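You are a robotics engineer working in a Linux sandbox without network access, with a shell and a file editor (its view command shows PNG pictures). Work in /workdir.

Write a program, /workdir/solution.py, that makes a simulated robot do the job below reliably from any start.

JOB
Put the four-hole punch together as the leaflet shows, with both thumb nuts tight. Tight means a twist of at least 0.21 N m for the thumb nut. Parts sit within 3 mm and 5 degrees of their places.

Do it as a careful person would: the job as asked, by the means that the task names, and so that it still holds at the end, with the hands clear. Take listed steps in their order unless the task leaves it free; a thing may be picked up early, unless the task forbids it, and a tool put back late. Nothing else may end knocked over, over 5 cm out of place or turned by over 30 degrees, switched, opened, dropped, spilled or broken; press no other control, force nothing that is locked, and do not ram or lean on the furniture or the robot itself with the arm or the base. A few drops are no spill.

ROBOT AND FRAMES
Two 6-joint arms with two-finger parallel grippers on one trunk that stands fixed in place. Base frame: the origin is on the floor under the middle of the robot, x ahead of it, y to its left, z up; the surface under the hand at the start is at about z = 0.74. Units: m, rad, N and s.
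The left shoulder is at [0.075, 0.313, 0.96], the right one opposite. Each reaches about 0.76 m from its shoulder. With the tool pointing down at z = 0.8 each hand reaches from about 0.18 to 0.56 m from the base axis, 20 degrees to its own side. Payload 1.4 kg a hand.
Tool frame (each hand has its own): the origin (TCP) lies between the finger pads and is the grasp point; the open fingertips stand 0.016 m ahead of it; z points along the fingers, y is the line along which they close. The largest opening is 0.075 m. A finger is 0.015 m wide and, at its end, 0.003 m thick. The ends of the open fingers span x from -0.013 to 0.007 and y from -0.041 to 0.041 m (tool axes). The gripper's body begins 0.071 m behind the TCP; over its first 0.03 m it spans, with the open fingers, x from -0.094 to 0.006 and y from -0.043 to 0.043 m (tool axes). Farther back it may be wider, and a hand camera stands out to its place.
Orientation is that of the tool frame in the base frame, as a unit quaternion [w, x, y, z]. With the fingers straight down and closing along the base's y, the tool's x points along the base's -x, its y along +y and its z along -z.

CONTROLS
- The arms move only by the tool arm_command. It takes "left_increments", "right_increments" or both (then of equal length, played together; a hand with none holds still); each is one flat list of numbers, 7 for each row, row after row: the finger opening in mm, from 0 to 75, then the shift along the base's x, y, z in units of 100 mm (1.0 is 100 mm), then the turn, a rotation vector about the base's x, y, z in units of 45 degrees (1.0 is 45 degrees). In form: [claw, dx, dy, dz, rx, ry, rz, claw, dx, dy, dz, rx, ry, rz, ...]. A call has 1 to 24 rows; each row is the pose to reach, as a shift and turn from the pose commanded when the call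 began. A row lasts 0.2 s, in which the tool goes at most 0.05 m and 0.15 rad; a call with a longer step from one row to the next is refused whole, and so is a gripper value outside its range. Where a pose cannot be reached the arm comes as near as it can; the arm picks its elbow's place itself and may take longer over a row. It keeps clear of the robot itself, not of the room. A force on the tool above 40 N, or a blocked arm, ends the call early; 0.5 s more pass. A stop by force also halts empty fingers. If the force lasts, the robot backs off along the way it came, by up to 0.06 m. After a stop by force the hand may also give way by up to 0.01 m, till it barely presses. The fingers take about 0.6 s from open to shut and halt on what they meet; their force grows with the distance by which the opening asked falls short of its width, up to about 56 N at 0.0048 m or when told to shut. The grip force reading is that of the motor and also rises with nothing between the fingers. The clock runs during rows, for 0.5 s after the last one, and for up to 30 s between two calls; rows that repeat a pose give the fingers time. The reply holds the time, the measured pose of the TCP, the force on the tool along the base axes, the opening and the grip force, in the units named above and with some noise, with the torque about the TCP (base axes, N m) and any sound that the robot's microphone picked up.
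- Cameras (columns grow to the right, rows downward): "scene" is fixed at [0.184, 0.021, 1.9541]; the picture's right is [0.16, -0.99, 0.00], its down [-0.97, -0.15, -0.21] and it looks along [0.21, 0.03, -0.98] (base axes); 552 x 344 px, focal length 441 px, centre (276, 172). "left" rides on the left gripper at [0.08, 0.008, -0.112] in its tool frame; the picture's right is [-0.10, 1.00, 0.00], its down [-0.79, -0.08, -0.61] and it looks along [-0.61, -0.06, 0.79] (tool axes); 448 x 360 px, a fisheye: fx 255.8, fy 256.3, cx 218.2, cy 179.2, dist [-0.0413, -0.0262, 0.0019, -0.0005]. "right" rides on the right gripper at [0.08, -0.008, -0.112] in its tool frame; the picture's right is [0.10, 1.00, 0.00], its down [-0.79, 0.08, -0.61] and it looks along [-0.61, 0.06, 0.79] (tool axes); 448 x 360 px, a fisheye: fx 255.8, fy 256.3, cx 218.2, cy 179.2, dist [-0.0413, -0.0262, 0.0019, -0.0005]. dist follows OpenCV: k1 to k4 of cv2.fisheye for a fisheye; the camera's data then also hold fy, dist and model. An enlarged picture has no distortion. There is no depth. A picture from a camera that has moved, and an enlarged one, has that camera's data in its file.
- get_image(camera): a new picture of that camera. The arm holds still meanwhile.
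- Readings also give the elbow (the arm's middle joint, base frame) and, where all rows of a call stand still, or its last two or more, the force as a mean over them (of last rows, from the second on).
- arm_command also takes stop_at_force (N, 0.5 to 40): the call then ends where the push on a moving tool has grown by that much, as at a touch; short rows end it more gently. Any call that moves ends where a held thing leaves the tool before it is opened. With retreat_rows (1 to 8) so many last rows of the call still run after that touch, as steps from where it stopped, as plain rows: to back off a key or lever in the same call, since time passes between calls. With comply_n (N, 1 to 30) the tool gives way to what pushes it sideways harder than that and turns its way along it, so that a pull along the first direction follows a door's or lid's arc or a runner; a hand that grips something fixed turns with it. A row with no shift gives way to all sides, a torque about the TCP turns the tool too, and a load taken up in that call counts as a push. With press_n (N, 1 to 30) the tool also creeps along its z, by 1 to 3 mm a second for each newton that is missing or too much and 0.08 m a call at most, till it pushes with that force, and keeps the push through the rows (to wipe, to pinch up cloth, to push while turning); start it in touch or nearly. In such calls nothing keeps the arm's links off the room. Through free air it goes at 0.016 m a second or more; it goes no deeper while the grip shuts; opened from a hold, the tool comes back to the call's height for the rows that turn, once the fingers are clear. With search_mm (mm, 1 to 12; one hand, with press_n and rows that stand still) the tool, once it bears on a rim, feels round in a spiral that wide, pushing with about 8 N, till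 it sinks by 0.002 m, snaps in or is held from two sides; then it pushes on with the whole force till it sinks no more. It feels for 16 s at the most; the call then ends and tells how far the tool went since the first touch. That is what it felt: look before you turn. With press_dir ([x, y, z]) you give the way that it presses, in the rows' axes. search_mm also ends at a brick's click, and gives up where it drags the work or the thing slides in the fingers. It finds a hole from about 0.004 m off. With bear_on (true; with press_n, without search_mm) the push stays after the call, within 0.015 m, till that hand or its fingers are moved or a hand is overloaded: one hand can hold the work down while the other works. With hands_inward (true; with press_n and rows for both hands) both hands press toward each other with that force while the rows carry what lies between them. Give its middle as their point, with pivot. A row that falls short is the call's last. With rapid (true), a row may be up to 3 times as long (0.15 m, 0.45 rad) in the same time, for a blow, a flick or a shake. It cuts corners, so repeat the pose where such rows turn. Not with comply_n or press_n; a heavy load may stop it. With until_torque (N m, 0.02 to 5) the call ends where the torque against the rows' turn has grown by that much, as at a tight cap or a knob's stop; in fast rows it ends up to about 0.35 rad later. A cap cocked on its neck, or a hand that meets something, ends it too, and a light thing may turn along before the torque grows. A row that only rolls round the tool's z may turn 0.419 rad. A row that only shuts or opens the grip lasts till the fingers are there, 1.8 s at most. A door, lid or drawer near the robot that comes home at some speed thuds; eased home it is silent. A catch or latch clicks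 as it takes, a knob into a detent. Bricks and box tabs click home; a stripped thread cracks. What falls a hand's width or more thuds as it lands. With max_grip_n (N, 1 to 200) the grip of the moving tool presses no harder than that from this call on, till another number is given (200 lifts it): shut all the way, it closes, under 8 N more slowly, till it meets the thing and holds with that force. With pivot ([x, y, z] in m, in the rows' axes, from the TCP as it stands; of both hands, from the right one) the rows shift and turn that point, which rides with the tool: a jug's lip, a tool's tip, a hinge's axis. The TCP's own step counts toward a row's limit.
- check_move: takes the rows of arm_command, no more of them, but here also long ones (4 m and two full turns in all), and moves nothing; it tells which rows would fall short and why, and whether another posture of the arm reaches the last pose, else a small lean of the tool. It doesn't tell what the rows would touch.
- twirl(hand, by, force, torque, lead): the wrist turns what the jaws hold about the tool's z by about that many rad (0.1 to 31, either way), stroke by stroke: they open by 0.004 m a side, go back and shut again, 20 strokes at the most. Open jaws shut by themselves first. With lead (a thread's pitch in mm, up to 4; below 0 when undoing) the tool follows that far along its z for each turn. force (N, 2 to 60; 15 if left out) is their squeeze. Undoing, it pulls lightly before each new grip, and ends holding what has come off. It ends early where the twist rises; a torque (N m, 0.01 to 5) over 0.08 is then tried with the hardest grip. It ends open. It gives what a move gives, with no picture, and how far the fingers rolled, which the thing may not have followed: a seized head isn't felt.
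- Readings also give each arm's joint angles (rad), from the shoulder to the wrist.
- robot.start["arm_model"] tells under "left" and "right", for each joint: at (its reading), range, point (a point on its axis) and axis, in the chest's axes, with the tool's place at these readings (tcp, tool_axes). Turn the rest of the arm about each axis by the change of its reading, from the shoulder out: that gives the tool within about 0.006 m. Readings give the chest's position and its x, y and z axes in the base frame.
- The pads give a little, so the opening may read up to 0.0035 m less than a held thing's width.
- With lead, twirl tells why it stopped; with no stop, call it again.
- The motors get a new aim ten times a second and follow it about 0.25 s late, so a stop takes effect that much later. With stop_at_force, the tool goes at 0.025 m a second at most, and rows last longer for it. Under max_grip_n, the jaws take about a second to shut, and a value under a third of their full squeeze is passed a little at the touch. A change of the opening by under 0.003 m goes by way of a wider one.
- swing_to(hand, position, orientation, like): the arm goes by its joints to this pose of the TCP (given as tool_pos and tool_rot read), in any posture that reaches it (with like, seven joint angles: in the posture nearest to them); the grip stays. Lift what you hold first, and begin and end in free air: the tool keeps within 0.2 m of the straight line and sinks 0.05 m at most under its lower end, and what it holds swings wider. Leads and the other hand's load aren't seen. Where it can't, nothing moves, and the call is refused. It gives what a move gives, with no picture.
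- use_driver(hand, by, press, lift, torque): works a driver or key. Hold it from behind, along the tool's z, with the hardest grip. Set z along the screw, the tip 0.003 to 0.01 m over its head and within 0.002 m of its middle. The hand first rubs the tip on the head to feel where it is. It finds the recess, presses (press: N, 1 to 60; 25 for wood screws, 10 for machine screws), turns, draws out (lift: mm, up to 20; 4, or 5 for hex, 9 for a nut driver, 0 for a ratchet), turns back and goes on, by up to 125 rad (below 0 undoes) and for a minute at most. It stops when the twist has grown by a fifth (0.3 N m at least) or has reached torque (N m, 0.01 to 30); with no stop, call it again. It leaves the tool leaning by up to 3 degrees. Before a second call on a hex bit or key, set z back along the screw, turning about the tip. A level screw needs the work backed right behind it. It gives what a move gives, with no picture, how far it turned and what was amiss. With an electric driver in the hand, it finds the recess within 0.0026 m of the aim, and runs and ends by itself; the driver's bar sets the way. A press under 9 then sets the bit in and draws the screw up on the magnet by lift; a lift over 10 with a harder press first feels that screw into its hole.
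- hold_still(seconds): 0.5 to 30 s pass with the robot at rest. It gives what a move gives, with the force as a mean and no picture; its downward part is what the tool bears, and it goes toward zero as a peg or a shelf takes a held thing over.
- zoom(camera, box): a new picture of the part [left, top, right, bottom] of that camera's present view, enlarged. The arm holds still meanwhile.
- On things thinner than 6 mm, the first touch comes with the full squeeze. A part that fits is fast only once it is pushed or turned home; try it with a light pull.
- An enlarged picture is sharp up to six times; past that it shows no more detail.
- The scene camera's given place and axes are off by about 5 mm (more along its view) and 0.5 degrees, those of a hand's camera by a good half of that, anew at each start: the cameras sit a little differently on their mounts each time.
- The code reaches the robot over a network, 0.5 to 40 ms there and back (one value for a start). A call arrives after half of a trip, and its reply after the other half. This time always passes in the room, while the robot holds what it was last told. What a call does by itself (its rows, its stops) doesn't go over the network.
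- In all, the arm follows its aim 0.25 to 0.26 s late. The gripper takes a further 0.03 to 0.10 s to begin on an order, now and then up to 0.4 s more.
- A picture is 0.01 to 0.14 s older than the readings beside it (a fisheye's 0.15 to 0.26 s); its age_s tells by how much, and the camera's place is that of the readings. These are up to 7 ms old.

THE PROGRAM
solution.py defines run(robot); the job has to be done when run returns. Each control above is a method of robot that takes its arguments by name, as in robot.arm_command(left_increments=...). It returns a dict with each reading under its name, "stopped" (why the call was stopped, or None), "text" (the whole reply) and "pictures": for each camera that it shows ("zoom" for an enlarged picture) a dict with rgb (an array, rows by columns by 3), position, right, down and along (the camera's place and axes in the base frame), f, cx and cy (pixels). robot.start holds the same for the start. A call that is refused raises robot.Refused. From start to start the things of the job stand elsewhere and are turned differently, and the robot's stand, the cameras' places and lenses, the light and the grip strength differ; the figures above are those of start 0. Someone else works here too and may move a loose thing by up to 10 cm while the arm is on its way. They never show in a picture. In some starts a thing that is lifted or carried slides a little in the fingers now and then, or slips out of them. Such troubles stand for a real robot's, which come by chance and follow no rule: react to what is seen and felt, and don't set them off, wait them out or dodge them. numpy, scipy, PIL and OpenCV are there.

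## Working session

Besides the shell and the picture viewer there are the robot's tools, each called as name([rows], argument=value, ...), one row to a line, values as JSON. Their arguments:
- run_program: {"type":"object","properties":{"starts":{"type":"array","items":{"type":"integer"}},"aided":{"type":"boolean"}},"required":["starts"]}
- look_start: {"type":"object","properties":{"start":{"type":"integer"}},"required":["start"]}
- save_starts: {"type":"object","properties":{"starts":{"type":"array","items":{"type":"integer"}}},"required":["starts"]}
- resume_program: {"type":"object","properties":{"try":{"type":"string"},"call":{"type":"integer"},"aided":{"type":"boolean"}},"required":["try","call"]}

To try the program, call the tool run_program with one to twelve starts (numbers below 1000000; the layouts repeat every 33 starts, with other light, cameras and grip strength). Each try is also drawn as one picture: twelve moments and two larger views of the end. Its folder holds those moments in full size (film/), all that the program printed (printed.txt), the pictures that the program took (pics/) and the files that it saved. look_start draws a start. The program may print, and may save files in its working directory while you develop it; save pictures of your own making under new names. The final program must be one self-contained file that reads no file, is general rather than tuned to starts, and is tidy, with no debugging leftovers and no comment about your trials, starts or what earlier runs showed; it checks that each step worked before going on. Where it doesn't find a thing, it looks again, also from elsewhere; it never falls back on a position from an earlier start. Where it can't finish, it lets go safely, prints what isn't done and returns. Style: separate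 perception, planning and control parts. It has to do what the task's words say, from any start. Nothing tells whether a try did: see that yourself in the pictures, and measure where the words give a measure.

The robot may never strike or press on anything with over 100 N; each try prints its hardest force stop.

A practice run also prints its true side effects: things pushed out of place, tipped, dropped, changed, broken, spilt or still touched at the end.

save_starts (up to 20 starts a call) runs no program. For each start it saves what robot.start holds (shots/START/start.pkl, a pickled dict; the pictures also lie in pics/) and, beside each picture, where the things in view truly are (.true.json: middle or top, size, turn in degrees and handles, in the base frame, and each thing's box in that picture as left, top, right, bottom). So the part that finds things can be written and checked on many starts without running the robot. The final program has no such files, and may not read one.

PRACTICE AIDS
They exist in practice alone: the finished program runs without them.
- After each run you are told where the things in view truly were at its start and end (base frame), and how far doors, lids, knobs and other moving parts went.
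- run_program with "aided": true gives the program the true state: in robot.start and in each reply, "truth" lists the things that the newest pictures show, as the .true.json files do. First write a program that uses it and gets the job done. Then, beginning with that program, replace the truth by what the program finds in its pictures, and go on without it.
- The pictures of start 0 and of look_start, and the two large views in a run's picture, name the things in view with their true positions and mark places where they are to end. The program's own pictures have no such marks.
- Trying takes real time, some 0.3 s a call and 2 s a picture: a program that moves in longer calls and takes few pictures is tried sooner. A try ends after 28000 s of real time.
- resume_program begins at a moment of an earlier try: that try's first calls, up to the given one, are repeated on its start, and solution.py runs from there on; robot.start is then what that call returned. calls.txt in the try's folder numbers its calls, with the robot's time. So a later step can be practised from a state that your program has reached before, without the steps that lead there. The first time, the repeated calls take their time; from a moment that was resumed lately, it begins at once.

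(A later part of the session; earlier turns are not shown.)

```bash
cd /workdir; cat src/h_scene.py src/y_job.py src/z_run.py src/e_vclose.py
```

```text
from g_arm import *  #DBG


# =============================================================================
# The job: what lies where
# =============================================================================

class Unfinished(Exception):
    """The job can't be carried on."""


class Scene:
    """Keeps track of the things on the table by looking at them with the hands' cameras."""

    # Bearing, radius, height, yaw and pitch of the poses from which an arm surveys its half of the table.
    VIEWPOINTS = ((0.9, 0.24, 0.9, -1.2, 0.2), (0.7, 0.24, 0.94, -0.6, 0.1), (0.5, 0.4, 0.94, -1.2, -0.1),
                  (0.5, 0.48, 0.9, -1.2, 0.3), (0.3, 0.52, 0.94, -0.6, 0.5), (0.3, 0.48, 0.94, 1.2, 0.5),
                  (0.3, 0.36, 0.94, 0.9, 0.1), (-0.2, 0.36, 0.9, 1.2, 0.2), (-0.2, 0.52, 0.94, 0.3, 0.5),
                  (-0.2, 0.44, 0.94, -1.2, 0.1), (-0.5, 0.48, 0.94, -0.9, 0.4), (-0.8, 0.32, 0.98, 0.9, -0.1))
    TILES = ((30, 30, 230, 230), (206, 30, 406, 230))
    MOST_SEARCHES = 3

    def __init__(self, arms):
        self.arms = arms
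        self.things = [Thing(TRUNK, on_table(0, 0, 0))]
        self.bare = None
        self.vacated = []
        self.remarks = []
        self.rounds = dict.fromkeys(arms, 0)
        self.searches_in_vain = 0

    def all(self, *kinds):
        return [thing for thing in self.things if thing.kind in kinds]

    def besides(self, *things):
        return [thing for thing in self.things if thing not in things]

    @property
    def base(self):
        return self.all(BASE)[0]

    @property
    def punch(self):
        return [self.base] + [thing for thing in self.things if thing.seated]

    def doubts(self, thing):
        """How often a part has been missed at a thing's place."""
        return sum(np.linalg.norm((point - thing.middle)[:2]) < 12 * MM for point in self.vacated)

    def chances(self):
        """How likely a part is at each place: on the table top and a little more, and less where one was missed."""
        chart = Chart(2 * MM)
        chances = np.float32(cv2.dilate(np.uint8(self.bare), chart.disc(10 * MM)))
        for point in self.vacated:
            chances *= 1 - 0.55 * cv2.circle(0 * chances, chart.pixels(point).astype(int).tolist(), 7, 1, -1)
        return chances * (chances > 0.05)

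    def first_shots(self, arm):
        """Survey an arm's half of the table, and find its camera's mount and its wrist's offsets."""
        shots, mounted = [], False
        for viewpoint in self.VIEWPOINTS:
            arm.swing(arm.pose_at(*viewpoint))
            if not mounted:
                arm.set_grip(55 * MM)
                arm.pause()
                mounted = fit_mount(arm.look(arm.tool[:3, 3], 90 * MM))
                arm.set_grip(OPEN)
            arm.pause()
            shots.append(arm.shoot(self.TILES))
        arm.swing(arm.rest)
        arm.model.table = table_colour(views_of(shots))
        align_wrist(arm.model, shots)
        return shots

    def survey(self):
        """Find everything, and the arms' errors with it."""
        for arm in self.arms:
            arm.swing(arm.rest)
        shots = [shot for arm in self.arms for shot in self.first_shots(arm)]
        models = [arm.model for arm in self.arms]
        self.things += find_coloured_bars(models, shots, self.things)
        if not self.all(BASE):
            raise Unfinished("the base isn't seen")
        self.bare = bare_table(shots)
        self.things += filter(None, [find_leaflet(shots, self.things)])
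        self.things += filter(None, [find_bar(shots, GUIDE, self.things, self.bare, heights=[0])])
        calibrate(models, sight(shots, self.all(*BARS), 6 * MM))
        self.things += find_racks(shots, self.things)
        self.things += find_small_parts(shots, self.things, self.missing(), self.chances())
        for t in self.things: log('thing', t.kind.name, t.middle * 1e3, 'yaw %.0f tilt %.0f' % (np.degrees(yaw_of(t.place)), np.degrees(t.tilt)))  #DBG
        for a in self.arms: log('errors', a.model.errors * 1e3)  #DBG

    def clear_for(self, model):
        """Take the other arm out of the way of the one with this model, and return the latter."""
        arm, other = self.arms if self.arms[0].model is model else self.arms[::-1]
        other.park(Relief(self.things))
        return arm

    def look_round(self, arm):
        """Survey an arm's half of the table again, each time from somewhat other poses."""
        shots, relief = [], Relief(self.things)
        self.rounds[arm] += 1
        change = np.outer([np.sin(2.2 * (self.rounds[arm] - 1)), 0], [0.12, 0, 0, 0.5, 0])
        self.clear_for(arm.model)
        arm.travel(arm.pose_at(*self.VIEWPOINTS[0]), relief, grip=OPEN)
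        for viewpoint in self.VIEWPOINTS:
            tools = np.array([arm.pose_at(*varied) for varied in viewpoint + change])
            fine = (strain(arm.model, tools) < 4) & (relief.room(arm.model, tools, OPEN) >= 10 * MM)
            arm.swing(tools[0 if fine[0] else 1])
            arm.pause()
            shots.append(arm.shoot(self.TILES))
        return shots

    def missing(self):
        """How many of each kind of part are not accounted for."""
        counts = {kind: kind.count - len(self.all(kind)) for kind in BARS + SMALL_PARTS}
        return {kind: count for kind, count in counts.items() if count}

    def arms_nearest(self, thing):
        return sorted(self.arms, key=lambda arm: -arm.outward * thing.middle[1])

    def search(self, kind, gone):
        """Forget the parts that have gone, and look for all that are missing until those of a kind turn up."""
        gone, shots = [thing for thing in gone if thing in self.things], []
        self.vacated += [thing.middle for thing in gone]
        kinds = {kind} | {thing.kind for thing in gone}
        if self.searches_in_vain >= self.MOST_SEARCHES:
            raise Unfinished(f"a {kind.name} isn't found")
        self.searches_in_vain += 1
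        for arm in self.arms_nearest((gone or [self.base])[0]):
            shots += self.look_round(arm)
            self.things = self.besides(*gone)
            known = list(self.things)
            keep('search', shots, things=[(t.kind.name, t.place, t.seated) for t in self.things]); DBG['n'] += 1; before = list(self.things)  #DBG
            for bar in BARS:
                if bar in self.missing():
                    hints = [thing.place for thing in gone if thing.kind is bar]
                    self.things += filter(None, [find_bar(shots, bar, self.things, self.bare, hints=hints)])
            self.things += find_small_parts(shots, self.things, self.missing(), self.chances())
            for t in self.besides(*before): log('found', t.kind.name, t.middle * 1e3, 'tilt %.0f' % np.degrees(t.tilt), truth_near(t))  #DBG
            if self.besides(*known):
                self.searches_in_vain = 0
            if not kinds & set(self.missing()):
                return

    def move_punch(self, place):
        motion = on_table(*place[:2, 3], yaw_of(place)) @ inverse(self.base.place)
        for thing in self.punch:
            thing.place = motion @ thing.place

    def find_punch(self):
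        """Look where the punch stands now."""
        punch, shots = self.punch, []
        for arm in self.arms_nearest(self.base):
            shots += self.look_round(arm)
            keep('punch', shots, things=[(t.kind.name, t.place, t.seated) for t in self.things]); DBG['n'] += 1  #DBG
            place = find_punch(shots, punch, self.besides(*punch), self.bare)
            if place is not None:
                self.move_punch(place)
                return
from j_nuts import *  #DBG


# =============================================================================
# The job: the leaflet's steps
# =============================================================================

class Job:
    """Works through the steps, and tries again after a setback."""

    MOST_MOVES = 14
    # Where a part of one kind doesn't fit, those of another kind are looked at again.
    RESTS_ON = {BED: DIE, GUIDE: COLLAR, PIN: SPRING, HANDLE: PIN}

    def __init__(self, scene):
        self.scene = scene
        self.handling = None
        self.tried = set()

    def part_on(self, step, spot):
        seat = step.seat(self.scene.base.place, spot)
        return next((thing for thing in self.scene.punch[1:] if np.allclose(thing.place, seat, atol=MM)), None)

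    def seats(self, step):
        """The free seats of a step, by their spots."""
        return {spot: step.seat(self.scene.base.place, spot) for spot in step.spots if not self.part_on(step, spot)}

    def open_steps(self):
        return [step for step in STEPS if self.seats(step)]

    def choose(self, step, goals):
        """The loose part that is the easiest to bring to a goal, and its first move or stroke.

        A part that lies loose on the punch comes first, as it may be in the way of the others.
        """
        scene = self.scene
        planners = [Planner([arm.model for arm in scene.arms], thing, scene.besides(thing), scene.bare)
                    for thing in scene.all(step.kind) if not thing.seated]
        choices = [(planner.first_move(goals), planner.thing) for planner in planners]
        if step.kind.small and not any(move for move, _ in choices):
            choices = [(planner.raking(), planner.thing) for planner in planners]
        if not any(move for move, _ in choices):
            raise Missing(f"no {step.kind.name} is within reach", *[planner.thing for planner in planners])
        return min((choice for choice in choices if choice[0]),
                   key=lambda choice: (not scene.base.floors_under(choice[1].middle, 0), choice[0].cost))

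    def fit(self, step, spot):
        """Fit the held part and look at it; should it slip, it may still have dropped into its seat."""
        handling = self.handling
        fitting = (Screwing if step.kind is NUT else Fitting)(handling, step, spot)
        self.tried.add((step, spot))
        try:
            fitting.fit()
        except Setback:
            if handling.holding or handling.held is None or step.kind is NUT:
                raise
            if np.linalg.norm((handling.carried.middle - fitting.seat[:3, 3])[:2]) > 15 * MM:
                raise
            handling.give_up()
        self.handling = None
        self.confirm(fitting, fitting.view_from_here())

    def confirm(self, checking, views):
        """Count a part as seated if pictures show it so, and follow the punch if they show that it has shifted."""
        scene, thing = self.scene, checking.thing
        thing.seated = False
        checking.check(views)
        if np.linalg.norm((checking.punch.bounds - as_one(scene.punch).bounds)[:, :2], axis=1).max() > 12 * MM:
            log('PUNCH MOVED', twist_between(scene.base.place, checking.punch.place) * 1e3)  #DBG
            scene.move_punch(checking.punch.place)
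        thing.place, thing.seated = checking.step.seat(scene.base.place, checking.spot), True

    def inspect(self, thing, step, spot):
        """Look at a seat and its part with the arm that gets there best."""
        checking = min((Checking(self.scene, arm, thing, step, spot) for arm in self.scene.arms),
                       key=lambda checking: checking.next_lookout([])[0])
        self.scene.clear_for(checking.arm.model)
        self.confirm(checking, [])

    def review(self, step):
        """Look again at the parts that those of a step are to rest on."""
        for earlier in STEPS:
            for spot in earlier.spots if earlier.kind is self.RESTS_ON.get(step.kind) else ():
                thing = self.part_on(earlier, spot)
                if thing and not (spot in step.spots and self.part_on(step, spot)):
                    self.inspect(thing, earlier, spot)

    def search_seats(self, step):
        """Parts that aren't found anywhere else may have got onto their seats unseen."""
        for spot, seat in self.seats(step).items():
            if step.kind in self.scene.missing() and (step, spot) in self.tried:
                thing = Thing(step.kind, seat)
                self.scene.things.append(thing)
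                try:
                    self.inspect(thing, step, spot)
                except Missing:
                    self.scene.things.remove(thing)

    def move_one(self, step):
        """Bring one part nearer to a free seat; True if it now sits there."""
        goals = {spot: Station(seat, final=True) for spot, seat in self.seats(step).items()}
        move, thing = self.choose(step, list(goals.values()))
        arm = self.scene.clear_for(move.model)
        log('PICK', step.kind.name, arm.side, thing.middle * 1e3, 'tilt %.0f' % np.degrees(thing.tilt), 'cost %.1f' % move.cost, 'pitch %.0f' % np.degrees(angle_between(move.tool[:3, 2], -UP)), 'elbow %.2f' % arm.model.posture(move.tool)[2], 'rake' if isinstance(move, Stroke) else 'final' if move.station.final else 'relay')  #DBG
        self.handling = Handling(self.scene, arm, thing)
        arm.model.failures.append(move.tool)
        if isinstance(move, Stroke):
            self.handling.rake(move)
            arm.model.failures.pop()
        else:
            self.handling.take(move.tool)
            arm.model.failures.pop()
            if move.station.final:
                self.fit(step, next(spot for spot, goal in goals.items() if goal is move.station))
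                log('SEATED', step.kind.name)  #DBG
            else:
                self.handling.put_aside(move.station)
        self.handling = None
        return thing.seated

    def empty_hand(self):
        if self.handling:
            self.handling.give_up()
            self.handling = None

    def recover(self, setback):
        """Empty the hand after a setback, and look for what has gone."""
        self.empty_hand()
        if isinstance(setback, Misfit):
            self.scene.find_punch()
            self.review(self.open_steps()[0])
        if isinstance(setback, Missing):
            self.scene.search(self.open_steps()[0].kind, setback.args[1:])
            self.search_seats(self.open_steps()[0])

    def assemble(self):
        setback, moves = None, 0
        while self.open_steps():
            try:
                if setback:
                    self.recover(setback)
                setback = None
                moves = 0 if not self.open_steps() or self.move_one(self.open_steps()[0]) else moves + 1
            except Setback as trouble:
                log('SETBACK', trouble.args[0])  #DBG
                setback, moves = trouble, moves + 1
            if moves > self.MOST_MOVES:
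                raise Unfinished(setback.args[0] if setback else "a part can't be brought to its seat")

    def stand_clear(self):
        """Put down whatever is held, and take both hands away from the punch."""
        for action in [self.empty_hand] * 2 + [lambda arm=arm: arm.park(Relief(self.scene.things))
                                               for arm in self.scene.arms]:
            try:
                action()
            except (Setback, Unfinished) as trouble:
                print(f"While standing clear: {trouble.args[0]}.")
def run(robot):
    scene = Scene([Arm(robot, side) for side in ("left", "right")])
    robot, scene = begin(robot); log('start', which_start(robot) if robot.truth else '?')  #DBG
    job = Job(scene)
    try:
        scene.survey()
        checkpoint('survey', scene)  #DBG
        job.assemble()
    except (Setback, Unfinished) as trouble:
        log('FAILED', trouble.args[0])  #DBG
        left = ", ".join(step.kind.name for step in (job.open_steps() if scene.all(BASE) else STEPS))
        print(f"Not finished: {trouble.args[0]}. Still to be fitted: {left}.")
    else:
        print("The punch is put together, and both thumb nuts are tight.")
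    for remark in scene.remarks:
        print(f"In doubt: {remark}.")
    job.stand_clear()
    log('END', 'peak', peak()); checkpoint('end', scene)  #DBG
from e_scene import *  #DBG


# =============================================================================
# Perception: close looks
# =============================================================================

def with_new_axis(thing, fitted):
    """The pose of a small part moved onto a fitted one, without spinning it about its axis."""
    axis, fitted = thing.place[:3, 2], Thing(thing.kind, fitted)
    flipped = thing.kind.reversible and axis @ fitted.place[:3, 2] < 0
    rotation = rotation_onto(axis, (-1 if flipped else 1) * fitted.place[:3, 2])
    return shift(fitted.bulk) @ pose(rotation) @ shift(-thing.bulk) @ thing.place


def close_guesses(views, thing, others):
    """Guesses at a loose small part in close views: as it was thought to lie, and then in all ways."""
    inspection = Inspection(views, others, [thing.corners[:, 2].min() - MM])
    guess = inspection.with_axis(thing.kind, thing.place[:3, 2], thing.bulk)
    if guess:
        yield inspection.polish(guess, 0.15 if abs(thing.place[2, 2]) < 0.99 else 0.01)
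    guesses = inspection.ranked(thing.bulk, [thing.kind])
    if guesses and guesses[0].plausible and np.linalg.norm(guesses[0].thing.bulk - thing.bulk) > 5 * MM:
        guesses = inspection.ranked(guesses[0].thing.bulk, [thing.kind])
    yield from guesses


def spring_near(view, spring, others):
    """Fit a spring by its wire near a pose; one that nearly lies or stands is taken to do so."""
    axis, steps = spring.place[:3, 2], np.arange(-14, 15) * 0.5 * MM
    flat = unit(axis * [1, 1, 0]) if abs(axis[2]) < 0.2 else np.sign(axis[2]) * UP if abs(axis[2]) > 0.995 else axis
    place = shift(spring.bulk) @ pose(rotation_onto(axis, flat)) @ shift(-spring.bulk) @ spring.place
    lean = 0.05 if flat is axis else 0.01
    return locate_coil([view], place, [lean, lean, 0.1, 0.001, 0.001, 0.0003], grid(steps, steps, [0]), others)


def spring_closely(views, thing, others):
    """The pose of a loose spring, as the last of some close views shows it; None if it isn't there."""
    fits = []
    for spring in itertools.chain((guess.thing for guess in close_guesses(views, thing, others)), [thing]):
        fits.append(spring_near(views[-1], spring, others))
        log(' coil t%.0f %.2f' % (np.degrees(spring.tilt), fits[-1].share), (fits[-1].place - spring.place)[:3, 3] * 1e3)  #DBG
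        if fits[-1].share > 0.8:
            break
    fit = max(fits, key=lambda fit: fit.share)
    return with_new_axis(thing, fit.place) if fit.share > 0.53 else None


def small_part_closely(views, thing, others):
    """The pose of a loose small part, as the last of some close views shows it; None if it isn't there."""
    if thing.kind is SPRING:
        return spring_closely(views, thing, others)
    guesses = close_guesses(views, thing, others)
    guess = next(guesses, None)
    if guess: log(' close %.0f c%.2f e%.2f' % (guess.evidence, guess.colour, guess.edges), np.array(guess.nudges).ravel())  #DBG
    if guess and not guess.clear:
        guess = max([guess, *guesses], key=lambda guess: guess.evidence)
        log(' identify t%.0f %.0f c%.2f e%.2f' % (np.degrees(guess.thing.tilt), guess.evidence, guess.colour, guess.edges))  #DBG
    if not (guess and guess.plausible):
        return None
    fit = refine(views[-1:], thing.shape, guess.thing.place, [0.01] * 3 + [0.003, 0.003, 0.001], 2 * MM, others)
    log(' fit %.2f' % fit.share, twist_between(guess.thing.place, fit.place) * 1e3)  #DBG
    return with_new_axis(thing, fit.place)


def bar_closely(views, thing, others):
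    """The pose of a loose bar, followed from view to view; None if it isn't there."""
    place, lean = thing.place, 0.01 if thing.tilt < 0.02 else 0.04
    for view, reach in zip(views, (10 * MM, 3 * MM)):
        fit = locate([view], thing.shape, place, [lean, lean, 0.03, reach, reach, 0.003], reach, others, 3 * reach)
        log(' bar %.2f %.0f' % (fit.share, fit.length * 1e3), twist_between(place, fit.place) * 1e3)  #DBG
        if fit.share < 0.55:
            return None
        place = fit.place
    return place


def spring_in_hand(views, held):
    """Fit a held spring; its turns mislead as to its distance, so it is only moved across the line of sight."""
    ray = unit(held.bulk - views[0].eye)
    nearer = np.r_[np.cross(held.bulk - held.place[:3, 3], ray), ray] / (0.2 * MM)
    shifts = 0.5 * MM * grid(np.arange(-10, 11), np.arange(-2, 3)) @ [unit(np.cross([0, 1, 0], ray)), [0, 1, 0]]
    best = None
    for swing in (0, 0.15, -0.15, 0.3, -0.3, 0.45, -0.45):
        prior = np.diag(1 / np.square([0.005, 0.05 if swing else 0.006, 0.005, 0.003, 0.001, 0.003]))
        place = shift(held.bulk) @ pose(about(1, swing)) @ shift(-held.bulk) @ held.place
        fit = locate_coil(views, place, prior + np.outer(nearer, nearer), shifts)
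        best = fit if best is None or fit.share > best.share + 0.08 else best
        if best.share > 0.75:
            break
    return best


def pose_in_hand(shot, held):
    """Fit a held part, expected at a pose in the tool frame; it may have slid and swung between the pads."""
    hand = Gripper.finger_pieces(shot.opening + 2 * MM) + Gripper.BODY.pieces[:1]
    views = [View(picture, shot.model.mount, hand=hand) for picture in shot.pictures]
    if held.kind is SPRING:
        fit = spring_in_hand(views, held); show('held', views, [Thing(held.kind, fit.place)], '%.2f' % fit.share); return fit  #DBG
        return spring_in_hand(views, held)
    fit = locate(views, held.shape, held.place, [0.01, 0.05, 0.02, 0.003, 0.001, 0.003], 4 * MM, level=False)
    if fit.share < 0.75:
        slides = np.arange(-6, 7) * 2 * MM
        swings = np.arange(-6, 7) * (0.09 if held.kind.small else 0.025)
        twists = grid([0], swings, [0], slides, [0], slides)
        centred = shift(held.bulk) @ pose(turn(twists[:, :3]), twists[:, 3:]) @ shift(-held.bulk) @ held.place
        scores = edge_scores(views, held.shape, held.place, twist_between(held.place, centred), 2 * MM)
        scores *= 1 - 0.1 * np.square(twists / np.abs(twists).max(0).clip(MM)).sum(1)
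        fits = [refine(views, held.shape, place, [0.01, 0.15, 0.02, 0.004, 0.001, 0.004], 2 * MM)
                for place in centred[np.argsort(-scores)[:8]]]
        best = max(fits, key=lambda other: other.share)
        log(' in hand wide %.2f -> %.2f' % (fit.share, best.share), twist_between(held.place, best.place) * 1e3)  #DBG
        fit = best if best.share > fit.share + 0.1 else fit
    show('held', views, [Thing(held.kind, fit.place)], '%.2f' % fit.share)  #DBG
    return fit


def main_axis(thing):
    """The two ends of a bar, or of a small part's axis."""
    half = [0, 0, thing.shape.height / 2] if thing.kind.small else [STUDS[1] * MM, 0, 0]
    return carry(thing.place, thing.shape.middle + np.outer([-1, 1], half))


def sits_like(part, seated):
    """Whether a part lies as it does on its seat, as nearly as pictures can tell."""
    misses = main_axis(part) - main_axis(seated)
    lean = angle_between(part.place[:3, 2], seated.place[:3, 2])
    return np.abs(misses[:, 2]).max() < 2.7 * MM and np.linalg.norm(misses.mean(0)[:2]) < 3 * MM and lean < 0.12


def on_or_off_seat(views, seated, others, heights):
    """Fit a part that should lie on its seat, but may lean, or stand beside it or at one of some heights over it."""
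    shape, seat = seated.shape, seated.place
    spread = [0.1, 0.1, 0.02] + [0.004] * 3
    if seated.kind is SPRING:
        steps = np.arange(-4, 5) * 0.5 * MM
        fit = locate_coil(views, seat, [0.03, 0.03, 0.1] + [0.002] * 3, grid(steps, steps, [0]), others)
        if fit.share > 0.62 and sits_like(Thing(SPRING, fit.place), seated):
            return fit
    fit = refine(views, shape, seat, spread, 2 * MM, others)
    if fit.share > 0.72 and sits_like(Thing(seated.kind, fit.place), seated):
        return fit
    if seated.kind.small:
        leans = [np.zeros(3)] + [tilt * about(2, yaw)[:, 0] for tilt in (0.2, 0.45) for yaw in np.arange(8) * np.pi / 4]
        shifts = grid([0], [0], [0], *[np.arange(-5, 6) * 2 * MM] * 2, heights)
        trials = [(seat @ pose(turn(lean)), shifts) for lean in leans]
    else:
        first, second, across = grid(heights, heights, np.arange(-3, 4) * 2 * MM).T
        twists = np.outer((first - second) / np.ptp(STUDS) / MM, np.eye(6)[1])
        twists[:, 4], twists[:, 5] = across, (first + second) / 2
        trials = [(seat @ pose(about(0, roll)), twists) for roll in (0, -0.15, 0.15)]
    starts = []
    for place, twists in trials:
        scores = edge_scores(views, shape, place, twists, 2 * MM, others)
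        starts += [(scores[index], twisted(place, twists[index])) for index in np.argsort(-scores)[:2]]
    starts.sort(key=lambda start: -start[0])
    other = max((refine(views, shape, place, spread, 2 * MM, others) for _, place in starts[:8]),
                key=lambda other: other.share)
    log(' seat wide %.2f -> %.2f' % (fit.share, other.share), twist_between(seat, fit.place) * 1e3, twist_between(seat, other.place) * 1e3)  #DBG
    return other if other.share > fit.share + 0.06 else fit
```

```bash
cd /workdir; cat src/e_scene.py
```

```text
from d_calib import *  #DBG


# =============================================================================
# Perception: finding the things on the table
# =============================================================================

# The spread of a pose that is known to lie flat at its height.
LEVEL = np.array([1e-4, 1e-4, 0.05, 0.01, 0.01, 1e-5])


class Chart:
    """A grid over the table, seen from above: rows run along x, columns along y."""

    CORNER, SIZE = np.array([0.10, -0.80]), np.array([0.76, 1.60])

    def __init__(self, cell):
        self.cell = cell
        self.shape = tuple(np.round(self.SIZE / cell).astype(int))

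    def point(self, index):
        """The x and y of a cell given by its flat index."""
        return self.CORNER + np.stack(np.unravel_index(index, self.shape), -1) * self.cell

    def pixels(self, points):
        return ((np.asarray(points)[..., :2] - self.CORNER) / self.cell)[..., ::-1]

    def disc(self, radius):
        steps = np.arange(-int(radius / self.cell), int(radius / self.cell) + 1) * self.cell
        return (np.hypot(*np.meshgrid(steps, steps)) <= radius).astype(np.uint8)

    def votes(self, sheets, height):
        """How many pictures show each material in each cell of the level plane at that height."""
        plane = np.array([[0, self.cell, self.CORNER[0]], [self.cell, 0, self.CORNER[1]],
                          [0, 0, TABLE + height], [0, 0, 1]])
        one_vote = np.eye(8, dtype=np.uint8).view(np.uint64)[:, 0]
        total = np.zeros(self.shape, np.uint64)
        for sheet in sheets:
            warp = sheet.lens @ inverse(sheet.shot.tool @ sheet.shot.model.mount)[:3] @ plane
            total += one_vote[cv2.warpPerspective(sheet.materials, warp, self.shape[::-1],
                                                  flags=cv2.WARP_INVERSE_MAP | cv2.INTER_NEAREST)]
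        return total.view(np.uint8).reshape(self.shape + (8,)).astype(np.float32)

    def shares(self, sheets, height, doubt=0.01):
        """The share of the pictures that show each material, less where there are few."""
        votes = self.votes(sheets, height)
        return votes / (votes[..., BARE:].sum(2, keepdims=True) + doubt)

    def match(self, share, box, yaws, within=True):
        """The level pose, within a mask, at which a rectangle is best filled by a share and best stands out."""
        steps = np.arange(-0.21, 0.2101, self.cell)
        best = (-np.inf, None)
        near_robot = int((0.2 - self.CORNER[0]) / self.cell)
        for yaw in yaws:
            local = grid(steps, steps) @ about(2, yaw)[:2, :2]
            outside = (np.abs(local - box[:2].mean(1)) - np.diff(box[:2])[:, 0] / 2).max(1)
            inner, rim = outside < 0, (outside >= 0) & (outside < 14 * MM)
            kernel = np.float32(inner / inner.sum() - 0.7 * rim / rim.sum()).reshape(len(steps), -1)
            response = cv2.filter2D(share, -1, kernel, borderType=cv2.BORDER_REPLICATE) * within
            response[:near_robot] = 0
            if response.max() > best[0]:
                best = (response.max(), on_table(*self.point(response.argmax()), yaw))
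        return best


class Relief:
    """The height of all things over the table, widened by each of a few clearances."""

    CLEARANCES = np.array([0, 2, 4, 6, 10, 14, 20]) * MM

    def __init__(self, things):
        self.chart = Chart(2 * MM)
        heights = np.full(self.chart.shape, TABLE, np.float32)
        pieces = [(piece[:, 2].max() + (3 * MM if thing.kind.small and not thing.seated else 0), piece)
                  for thing in things for piece in thing.pieces]
        for top, piece in sorted(pieces, key=lambda pair: pair[0]):
            paint_hull(heights, self.chart.pixels(piece), float(top))
        self.layers = np.array([cv2.dilate(heights, self.chart.disc(c + 1e-6)).ravel() for c in self.CLEARANCES])

    def depths(self, poses, points):
        """For each layer and pose, how far the deepest of the points lies under the relief."""
        x, y, z = np.moveaxis(np.float32(poses[:, :3, :3]) @ np.float32(points.T) + np.float32(poses[:, :3, 3:]), 1, 0)
        rows, columns = (np.clip((values - low) / self.chart.cell + 0.5, 0, size - 1).astype(np.int32)
                         for values, low, size in zip((x, y), self.chart.CORNER, self.chart.shape))
        cells = rows * self.chart.shape[1] + columns
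        return np.array([(layer[cells] - z).max(1) for layer in self.layers])

    def room(self, model, tools, opening):
        """The clearance around the hand at each tool pose; below zero where it would touch."""
        fingers = self.depths(tools, Gripper.finger_skin(opening)) < -1.2 * MM
        body = self.depths(tools, Gripper.body_skin(model.mount)) < -4 * MM
        return np.r_[-MM, self.CLEARANCES][(fingers[:-2] & body[2:]).sum(0)]

    def blocks_view(self, model, tools, height):
        """Whether something hides the grasp point of each tool pose from the camera, raised by a height."""
        eyes = raised(tools @ model.mount, height)[:, :3, 3]
        parts = np.linspace(0.15, 1, 12)[:, None, None]
        points = (parts * eyes + (1 - parts) * tools[:, :3, 3]).reshape(-1, 3)
        return (self.depths(shift(points), np.zeros((1, 3)))[2] > 0).reshape(len(parts), -1).any(0)


@dataclass
class Sheet:
    """The materials in one picture, less those that known things account for."""

    shot: Shot
    lens: np.ndarray
    materials: np.ndarray


def sheets_of(shots, known=()):
    return [Sheet(shot, np.array([[view.focal, 0, view.centre[0]], [0, view.focal, view.centre[1]], [0, 0, 1]]),
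                  view.unexplained(known)) for shot in shots for view in shot.views()]


def align_wrist(model, shots):
    """Find the wrist's offsets roughly: those at which the pictures agree best on the coloured things."""
    chart, sheets = Chart(7 * MM), sheets_of(shots)

    def agreement(offsets):
        model.errors = model.USUAL.copy()
        model.errors[3:6] = offsets
        model.errors[9:12] -= model.miss_in_middle(model.errors)
        votes = chart.votes(sheets, 12 * MM)
        coloured = votes[..., BLUE:STEEL]
        return (coloured * (coloured - 1)).sum() / (1 + ((votes[..., BARE:].sum(2) - 1) * coloured.sum(2)).sum())

    best = np.zeros(3)
    for joint, step, count in ((0, 0.03, 7), (1, 0.02, 5), (2, 0.02, 5), (0, 0.012, 3), (1, 0.01, 2), (2, 0.01, 2)):
        best = max(best + np.outer(np.arange(-count, count + 1) * step, np.eye(3)[joint]), key=agreement)
    agreement(best)


def spot_large(shots, kind, known, materials=(), heights=(0,), table=None, count=1):
    """Rough places for a bar or a rack by its colour, the likeliest first.

    It may show other materials too, lie at one of several heights, and have to lie on a mask of the table.
    """
    chart, box, sheets = Chart(6 * MM), kind.shape.boxes[0], sheets_of(shots, known)
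    within = True if table is None else cv2.erode(cv2.resize(np.uint8(table), chart.shape[::-1]), chart.disc(13 * MM))
    shares = [chart.shares(sheets, height + 0.7 * box[2, 1], 0.3)[..., [kind.materials[0], *materials]].sum(2)
              for height in heights]
    alike = [thing for thing in known if thing.kind.materials[0] == kind.materials[0]]
    for _ in range(count):
        for share, thing in itertools.product(shares, alike):
            paint_hull(share, chart.pixels(thing.pieces[0]), 0)
        score, place = max((chart.match(share, box, np.radians(np.arange(-90, 90, 3)), within) for share in shares),
                           key=lambda match: match[0])
        log('spot', kind.name, '%.2f' % score, place[:2, 3] * 1e3, '%.0f' % np.degrees(yaw_of(place)))  #DBG
        if score < 0.3:
            return
        alike.append(Thing(kind, place))
        yield Thing(kind, place)


def end_for_end(thing):
    """The pose of a bar turned round within its own outline."""
    middle = shift(thing.shape.middle)
    return thing.place @ middle @ pose(about(2, np.pi)) @ inverse(middle)


def sight(shots, things, reach, swing=0.0):
    """Find bars and racks by their edges in each shot that shows enough of them."""
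    sightings = []
    for shot in shots:
        for thing in things:
            views = [view.crop(thing.bounds, reach + 0.2 * swing) for view in shot.views() if view.takes_in(thing)]
            others = [other for other in things if other is not thing]
            if sum(Trace.of(view, thing.shape, thing.place, others).lengths.sum() for view in views) > 350:
                fit = locate(views, thing.shape, thing.place, [0.02] * 3 + [reach] * 3, reach, others, swing)
                if fit.share > 0.45:
                    sightings.append(Sighting.of(shot.model, shot.posture, thing, views[0].camera, fit))
    return sightings


def best_reading(shots, choices, others=()):
    """Of several things that fill one outline, the one whose holes the pictures show."""
    scores = np.zeros(len(choices))
    nudges = grid([0], [0], [0], *[[-1.5 * MM, 0, 1.5 * MM]] * 2, [0])
    for view in views_of(shots):
        view = view.crop(choices[0].bounds, 5 * MM)
        for index, thing in enumerate(choices):
            holes = Shape(rims=thing.shape.rims / MM)
            length = Trace.of(view, holes, thing.place, others).lengths.sum()
            if length > 20:
                scores[index] += length * (edge_scores([view], holes, thing.place, nudges, MM, others).max() - 0.3)
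    log('reading', [t.kind.name for t in choices], scores)  #DBG
    return choices[scores.argmax()]


def right_way_round(shots, thing, kinds, others):
    ways = [Thing(kind, place) for kind in kinds for place in (thing.place, end_for_end(thing))]
    return best_reading(shots, ways, others)


def find_coloured_bars(models, shots, known):
    """Find the three bars that stand out by their colour, and calibrate the arms by them."""
    bars = []
    for kind in (BASE, BED, HANDLE):
        bars += spot_large(shots, kind, known + bars)
    calibrate(models, sight(shots, bars, 18 * MM, 0.04))
    for bar in bars:
        if not bar.kind.reversible:
            bar.place = right_way_round(shots, bar, [bar.kind], [other for other in bars if other is not bar]).place
    calibrate(models, sight(shots, bars, 5 * MM))
    return bars


def resting(thing, others):
    """The pose in which a thing, let fall straight down, lies lowest on the table and the others."""
    middle = thing.middle
    level = shift(middle) @ pose(rotation_onto(thing.place[:3, 2], UP)) @ shift(-middle) @ thing.place
    leans = np.zeros((1, 3)) if thing.kind.small else grid(np.arange(-3, 4) * 0.1, np.arange(-30, 31) * 0.01, [0])
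    places = shift(middle) @ pose(turn(leans @ level[:3, :3].T)) @ shift(-middle) @ level
    depths = Relief(others).depths(places, thing.shape.skin)[1]
    best = (depths + 10 * MM * np.abs(leans[:, 0])).argmin()
    return raised(places[best], depths[best])


def find_bar(shots, kind, known, table, heights=np.arange(4) * 20 * MM, hints=()):
    """Find one bar, which may lie on other things or near one of some hinted poses; None if it isn't seen."""
    spread, fits = [0.1, 0.05, 0.05, 0.01, 0.01, 0.005], []
    for place in hints:
        views = best_views(shots, carry(place, kind.shape.middle), 0.22, 6)
        fits.append(locate(views, kind.shape, place, spread, 10 * MM, known, level=False))
    for bar in spot_large(shots, kind, known, heights=heights, table=table, count=4):
        views = best_views(shots, bar.middle, 0.22, 6)
        flat = locate(views, bar.shape, bar.place, LEVEL, 12 * MM, known, 0.04)
        if np.mean([other.contains(carry(flat.place, bar.shape.skin), 0) for other in known], 1).max() < 0.1:
            fits.append(replace(flat, share=flat.share + 0.05))
        for reach in (12 * MM, 5 * MM) if len(heights) > 1 else ():
            fits.append(locate(views, bar.shape, resting(bar, known), spread, reach, known, 3 * reach, reach > 5 * MM))
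            bar.place = fits[-1].place
        if any(fit.share > 0.6 for fit in fits):
            break
    fit = max(fits, key=lambda fit: fit.share, default=None)
    if fit: log('bar fits', ['%.2f' % f.share for f in fits], fit.place[:3, 3] * 1e3); show('bar', best_views(shots, fit.place[:3, 3], 0.22, 3), [Thing(kind, fit.place)])  #DBG
    if fit is None or fit.share < 0.35:
        return None
    bar = Thing(kind, fit.place)
    return bar if kind.reversible else right_way_round(shots, bar, [kind], known)


def find_punch(shots, parts, others, table):
    """The pose of the base, first of the parts, with the rest of them on it; None if it isn't seen."""
    punch = as_one(parts)
    materials = [part.kind.materials[0] for part in parts[1:] if not part.kind.small]
    seen = next(spot_large(shots, BASE, others, materials, table=table), None)
    views = best_views(shots, (seen or parts[0]).middle, 0.25, 6)
    places = [punch.place] + ([] if seen is None else [seen.place, end_for_end(seen)])
    fits = [locate(views, punch.shape, place, LEVEL, 15 * MM, others, 0.04) for place in places]
    fit = max(fits, key=lambda fit: fit.share)
    log('punch fits', ['%.2f' % f.share for f in fits], twist_between(punch.place, fit.place) * 1e3)  #DBG
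    return fit.place if fit.share > 0.3 else None


def find_racks(shots, known):
    racks = []
    while len(racks) < 2 and (rack := next(spot_large(shots, DIE_RACK, known + racks), None)):
        views = best_views(shots, rack.middle, 0.15, 6)
        rack.place = refine(views, Shape([PLATE]), rack.place, LEVEL, 6 * MM, known).place
        racks.append(right_way_round(shots, rack, (DIE_RACK, PIN_RACK), known))
    return racks


def find_leaflet(shots, known):
    """Find the leaflet by the red bars in its lowest row of pictures, then by its lines."""
    chart = Chart(6 * MM)
    share = np.ascontiguousarray(chart.shares(sheets_of(shots, known), 47 * MM, 0.5)[..., RED])
    score, place = chart.match(share, np.array([[16, 38], [-177, 85]]) * MM, np.radians(np.arange(-30, 31, 3)))
    views = best_views(shots, carry(place, [0.04, 0, 0.07]), 0.35, 5, known)
    fit = locate(views, LEAFLET.shape, place @ LEAFLET_LEAN, LEVEL, 70 * MM, known, 0.15)
    log('leaflet %.2f %.2f' % (score, fit.share), place[:2, 3] * 1e3, fit.place[:2, 3] * 1e3, '%.0f' % np.degrees(yaw_of(fit.place)))  #DBG
    return Thing(LEAFLET, fit.place) if fit.share > 0.35 else None


def bare_table(shots):
    """A mask, on the finest chart, of where the table top is."""
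    chart = Chart(8 * MM)
    bare = np.uint8(chart.shares(sheets_of(shots), 0, 0.5)[..., BARE] > 0.6)
    _, labels, sizes, _ = cv2.connectedComponentsWithStats(cv2.morphologyEx(bare, cv2.MORPH_OPEN, chart.disc(16 * MM)))
    top = np.zeros(Chart(2 * MM).shape, np.uint8)
    paint_hull(top, 4 * np.argwhere(labels == 1 + sizes[1:, cv2.CC_STAT_AREA].argmax())[:, ::-1], 1)
    return top > 0


def best_views(shots, point, radius, count, others=()):
    """The views that show a point in the most detail, cropped to a radius around it."""
    around = point + grid(*[[-8 * MM, 8 * MM]] * 2, [0])
    ranked = []
    for view in views_of(shots):
        if view.local(point)[2] > 0.05 and view.shows(view.project(around)).all():
            hidden = np.zeros(len(around), bool)
            for other in others:
                if np.linalg.norm(other.middle - point) < 0.25:
                    hidden |= other.hides(around, view.eye)
            size = np.linalg.norm(point - view.eye) / view.focal
            ranked.append((size * (1 + 2 * hidden.mean()), len(ranked), view))
    return [view.crop([point], radius) for _, _, view in sorted(ranked)[:count]]


# -- small parts ----------------------------------------------------------------

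# How much each material at a pixel speaks for a piece of a small part; bright steel mirrors what is near.
LOOKS_MIRROR = np.array([0, 0, 0, -0.1, -0.1, -0.05, 0.6, 0])
LOOKS_STEEL = np.array([0, -0.1, 0, -0.5, -0.5, -0.3, 1, 0.1])
LOOKS_BLACK = np.array([0, -0.8, 0.4, -1, -1, -1, 0.4, 1])
LOOKS_BRASS = np.array([0, -1, -1, 1, -1, -0.3, -0.7, -0.3])
LOOKS_WIRE = np.array([0, -0.3, -0.5, 1, -0.5, 0, -0.3, 0])
LOOKS = {DIE: (LOOKS_MIRROR, LOOKS_STEEL), COLLAR: (LOOKS_BLACK,), NUT: (LOOKS_BRASS, LOOKS_BRASS),
         SPRING: (LOOKS_WIRE,), PIN: (LOOKS_MIRROR, LOOKS_BLACK)}
SUNK_IN_SEAT = {DIE: 7 * MM, SPRING: 3 * MM, PIN: 14 * MM}
CLEAR_EVIDENCE = {DIE: 220, COLLAR: 450, NUT: 700, SPRING: 250, PIN: 200}


def tipped_axes(kind):
    """Directions in which the axis of a small part can point when it leans or lies."""
    tilts = {PIN: (30, 45, 58, 70, 82, 110), DIE: (22, 90, 110), NUT: (20, 125)}.get(kind, (22, 90))
    axes = []
    for tilt in np.radians(tilts):
        count = round((36 if kind is PIN else 14) * np.sin(tilt))
        axes += [about(2, yaw) @ about(1, tilt) @ UP for yaw in np.arange(count) * 2 * np.pi / count]
    return axes


@dataclass
class Guess:
    """A small part that may rest on a floor, the evidence for it, and by how many pixels each view disagrees."""

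    thing: Thing
    floor: float
    evidence: float
    colour: float
    edges: float
    nudges: list

    @property
    def plausible(self):
        evidence, edges = (58, 0.14) if self.thing.kind is SPRING else (85, 0.3)
        return self.clear or (self.evidence > evidence and self.edges > edges and self.colour > 0.19)

    @property
    def clear(self):
        return self.evidence > CLEAR_EVIDENCE[self.thing.kind] and self.edges > 0.5


class Inspection:
    """Weighs what a few views show at one spot against the known kinds of small part."""

    STEP = 1.2 * MM
    OFFSETS = grid(*[np.arange(-8, 9)] * 2)

    def __init__(self, views, others, floors=()):
        self.views, self.floors = views, list(floors)
        self.others = [other for other in others if any(view.takes_in(other) for view in views)]
        self.materials = [view.unexplained(self.others) for view in views]

    def maps(self, view, materials, thing):
        """For each offset across a view: the area of fitting colour and the length of fitting edge.

        Beside each stands the most that it could be; all are in millimetres.
        """
        size = view.pixel_size(thing.middle)
        step, pieces = self.STEP / size, thing.pieces
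        corner = view.project(thing.middle) - 32 * step
        canvas = np.zeros((65, 65), np.uint8)
        for index in np.argsort([-np.linalg.norm(piece.mean(0) - view.eye) for piece in pieces]):
            paint_hull(canvas, (view.project(pieces[index]) - corner) / step, int(index) + 1)
        rows, columns = np.nonzero(cv2.erode(canvas, np.ones((2, 2), np.uint8)))
        looks = np.array(LOOKS[thing.kind])[canvas[rows, columns] - 1] * (self.STEP / MM) ** 2
        moves = self.OFFSETS[:, None] * step
        pixels = np.float32(corner + (np.c_[columns, rows] - 0.5) * step) + np.float32(moves)
        seen = cv2.remap(materials, pixels, None, cv2.INTER_NEAREST, borderValue=HIDDEN)
        trace = Trace.of(view, thing.shape, thing.place, self.others).thinned(120)
        edges = trace.support(trace.pixels + moves, self.STEP) if len(trace.points) else 0 * moves[:, 0, 0]
        return np.stack(np.broadcast_arrays(looks[np.arange(len(rows)), seen].sum(1), looks.max(1).sum(),
                                            edges * size / MM, trace.lengths.sum() * size / MM), -1)

    def weigh(self, thing, floor, shifts):
        """The best of some shifts for a thing; each view may be off by a little."""
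        weight = 1.0 if thing.kind is SPRING else 4.0
        lowest = thing.corners[:, 2].min() + shifts[:, 2] - floor
        total = -1500 * np.maximum(lowest, 0) - 50000 * np.maximum(-lowest - 1.5 * MM, 0)
        choices = []
        for view, materials in zip(self.views, self.materials):
            maps = self.maps(view, materials, thing)
            step = self.STEP / view.pixel_size(thing.middle)
            moves = (view.project(thing.middle + shifts) - view.project(thing.middle)) / step
            nudges = self.OFFSETS - moves[:, None]
            scores = maps @ [1, 0, weight, -0.33 * weight] - 12 * np.square(nudges).sum(2)
            total += scores.max(1) / len(self.views)
            choices.append((maps[scores.argmax(1)], nudges[np.arange(len(shifts)), scores.argmax(1)] * step))
        best = total.argmax()
        colour, area, edges, length = sum(maps[best] for maps, _ in choices) + 1e-9
        return Guess(Thing(thing.kind, shift(shifts[best]) @ thing.place), floor, total[best], colour / area,
                     edges / length, [nudges[best] for _, nudges in choices])

    def polish(self, guess, tilt):
        """Fit a guess to the edges; the tilt is how freely its axis may turn."""
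        thing = guess.thing
        views = [view.nudged(nudge) for view, nudge in zip(self.views, guess.nudges)]
        fit = refine(views, thing.shape, thing.place, [tilt] * 3 + [0.002, 0.002, 0.001], 1.5 * MM, self.others)
        return self.weigh(Thing(thing.kind, fit.place), guess.floor, np.zeros((1, 3)))

    def with_axis(self, kind, axis, point):
        """The best guess for a part that rests with its bulk near a point; None if that is too high or low."""
        bottom, top = kind.shape.cylinders[-1, 2:4]
        place = pose(rotation_onto(UP, axis), point) @ shift([0, 0, -(bottom + top) / 2])
        floors = [floor for other in self.others for floor in other.floors_under(point, SUNK_IN_SEAT.get(kind))]
        steps, guesses = np.arange(-3, 4) * 2 * MM, []
        for floor in [TABLE] + [floor for floor in floors + self.floors if floor > TABLE + 8 * MM]:
            clear = carry(place, kind.shape.corners)[:, 2].min() - floor
            if (abs(axis[2]) > 0.99 and floor == TABLE) or -10 * MM < clear < 15 * MM:
                guesses.append(self.weigh(Thing(kind, raised(place, -clear)), floor,
                                          grid(steps, steps, np.arange(3) * 2.5 * MM)))
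        guesses = [guess for guess in guesses if not any(other.fills(guess.thing.bulk) for other in self.others)]
        return max(guesses, key=lambda guess: guess.evidence, default=None)

    def propped(self, thing):
        """Whether a part that leans has something to lean on."""
        if abs(thing.place[2, 2]) < 0.35:
            return True
        return any(other.contains(thing.corners, 4 * MM).any() for other in self.others)

    def ranked(self, point, kinds):
        """Guesses at a small part near a point, the likeliest first."""
        standing = [self.with_axis(kind, axis, point) for kind in kinds
                    for axis in ([UP] if kind.reversible else [UP, -UP])]
        guesses = [self.polish(guess, 0.01) for guess in standing if guess]
        best = max(guesses, key=lambda guess: guess.evidence, default=None)
        if best and best.edges > 0.15 and best.evidence > -20 and not best.clear:
            tipped = [self.with_axis(kind, axis, point) for kind in kinds for axis in tipped_axes(kind)]
            for guess in sorted(filter(None, tipped), key=lambda guess: -guess.evidence)[:4]:
                guess = self.polish(self.polish(guess, 0.15), 0.15)
                guess.evidence -= 15 if self.propped(guess.thing) else 150
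                guesses.append(guess)
        return sorted(guesses, key=lambda guess: -guess.evidence)


def blobs(shots, known):
    """Points where the pictures agree on a small patch that nothing known accounts for.

    Each comes with its clearness and the kinds of part that have its colour, the clearest first.
    """
    chart, sheets, found = Chart(3 * MM), sheets_of(shots, known), []
    heights = np.array([6, 12, 17, 23, 31, 43, 50, 61]) * MM
    palettes = ((STEEL, (DIE, COLLAR)), (BLACK, (COLLAR, PIN, DIE)), (YELLOW, (NUT, SPRING)))
    core, ring = chart.disc(6.5 * MM), chart.disc(27 * MM) - np.pad(chart.disc(18 * MM), 3)
    kernel = np.float32(np.pad(core, 7) / core.sum() - 1.6 * ring / ring.sum())
    layers = [chart.shares(sheets, height, 1.0) for height in heights]
    for material, kinds in palettes:
        stack = np.array([cv2.filter2D(layer[..., material], -1, kernel) for layer in layers])
        response = stack.max(0)
        for index in np.flatnonzero((response > 0.2) & (response == cv2.dilate(response, chart.disc(12 * MM)))):
            height = heights[stack.reshape(len(heights), -1)[:, index].argmax()]
            found.append((response.flat[index], np.r_[chart.point(index), TABLE + height], kinds))
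    return sorted(found, key=lambda blob: -blob[0])


def find_small_parts(shots, known, wanted, chances):
    """The small parts that the shots show besides the known things; wanted counts them by kind.

    The chances, on the finest chart, tell how likely a part is at each place.
    """
    found, open_kinds, misses = [], dict(wanted), 0
    solid = [thing for thing in known if thing.kind not in (DIE_RACK, PIN_RACK)]
    for clearness, point, kinds in blobs(shots, known):
        kinds, parts = [kind for kind in kinds if open_kinds.get(kind)], [thing for _, thing in found]
        column, row = Chart(2 * MM).pixels(point).astype(int)
        chance = chances[row, column]
        if not (kinds and chance) or any(part.contains(point[None], 5 * MM)[0] for part in parts) or any(
                thing.contains(point[None], 0)[0] for thing in solid):
            continue
        views = best_views(shots, point, 55 * MM, 4, known + parts)
        guesses = Inspection(views, known + parts).ranked(point, kinds) if len(views) > 1 else []
        guess = guesses[0] if guesses and guesses[0].plausible else None
        if len(views) > 1: log('blob %.2f' % clearness, (point - TABLE * UP) * 1e3, len(views), 'OK' if guess else '--', ' | '.join('%s t%.0f %.0f c%.2f e%.2f' % (g.thing.kind.name, np.degrees(g.thing.tilt), g.evidence, g.colour, g.edges) for g in guesses[:3]))  #DBG
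        if guess:
            found.append((guess.evidence * clearness * chance, guess.thing))
            open_kinds[guess.thing.kind] -= guess.evidence * chance > 0.6 * CLEAR_EVIDENCE[guess.thing.kind]
        misses += guess is None
        if misses > 40:
            break
    found.sort(key=lambda pair: -pair[0])
    return [thing for kind, count in wanted.items() for thing in [part for _, part in found if part.kind is kind][:count]]
```

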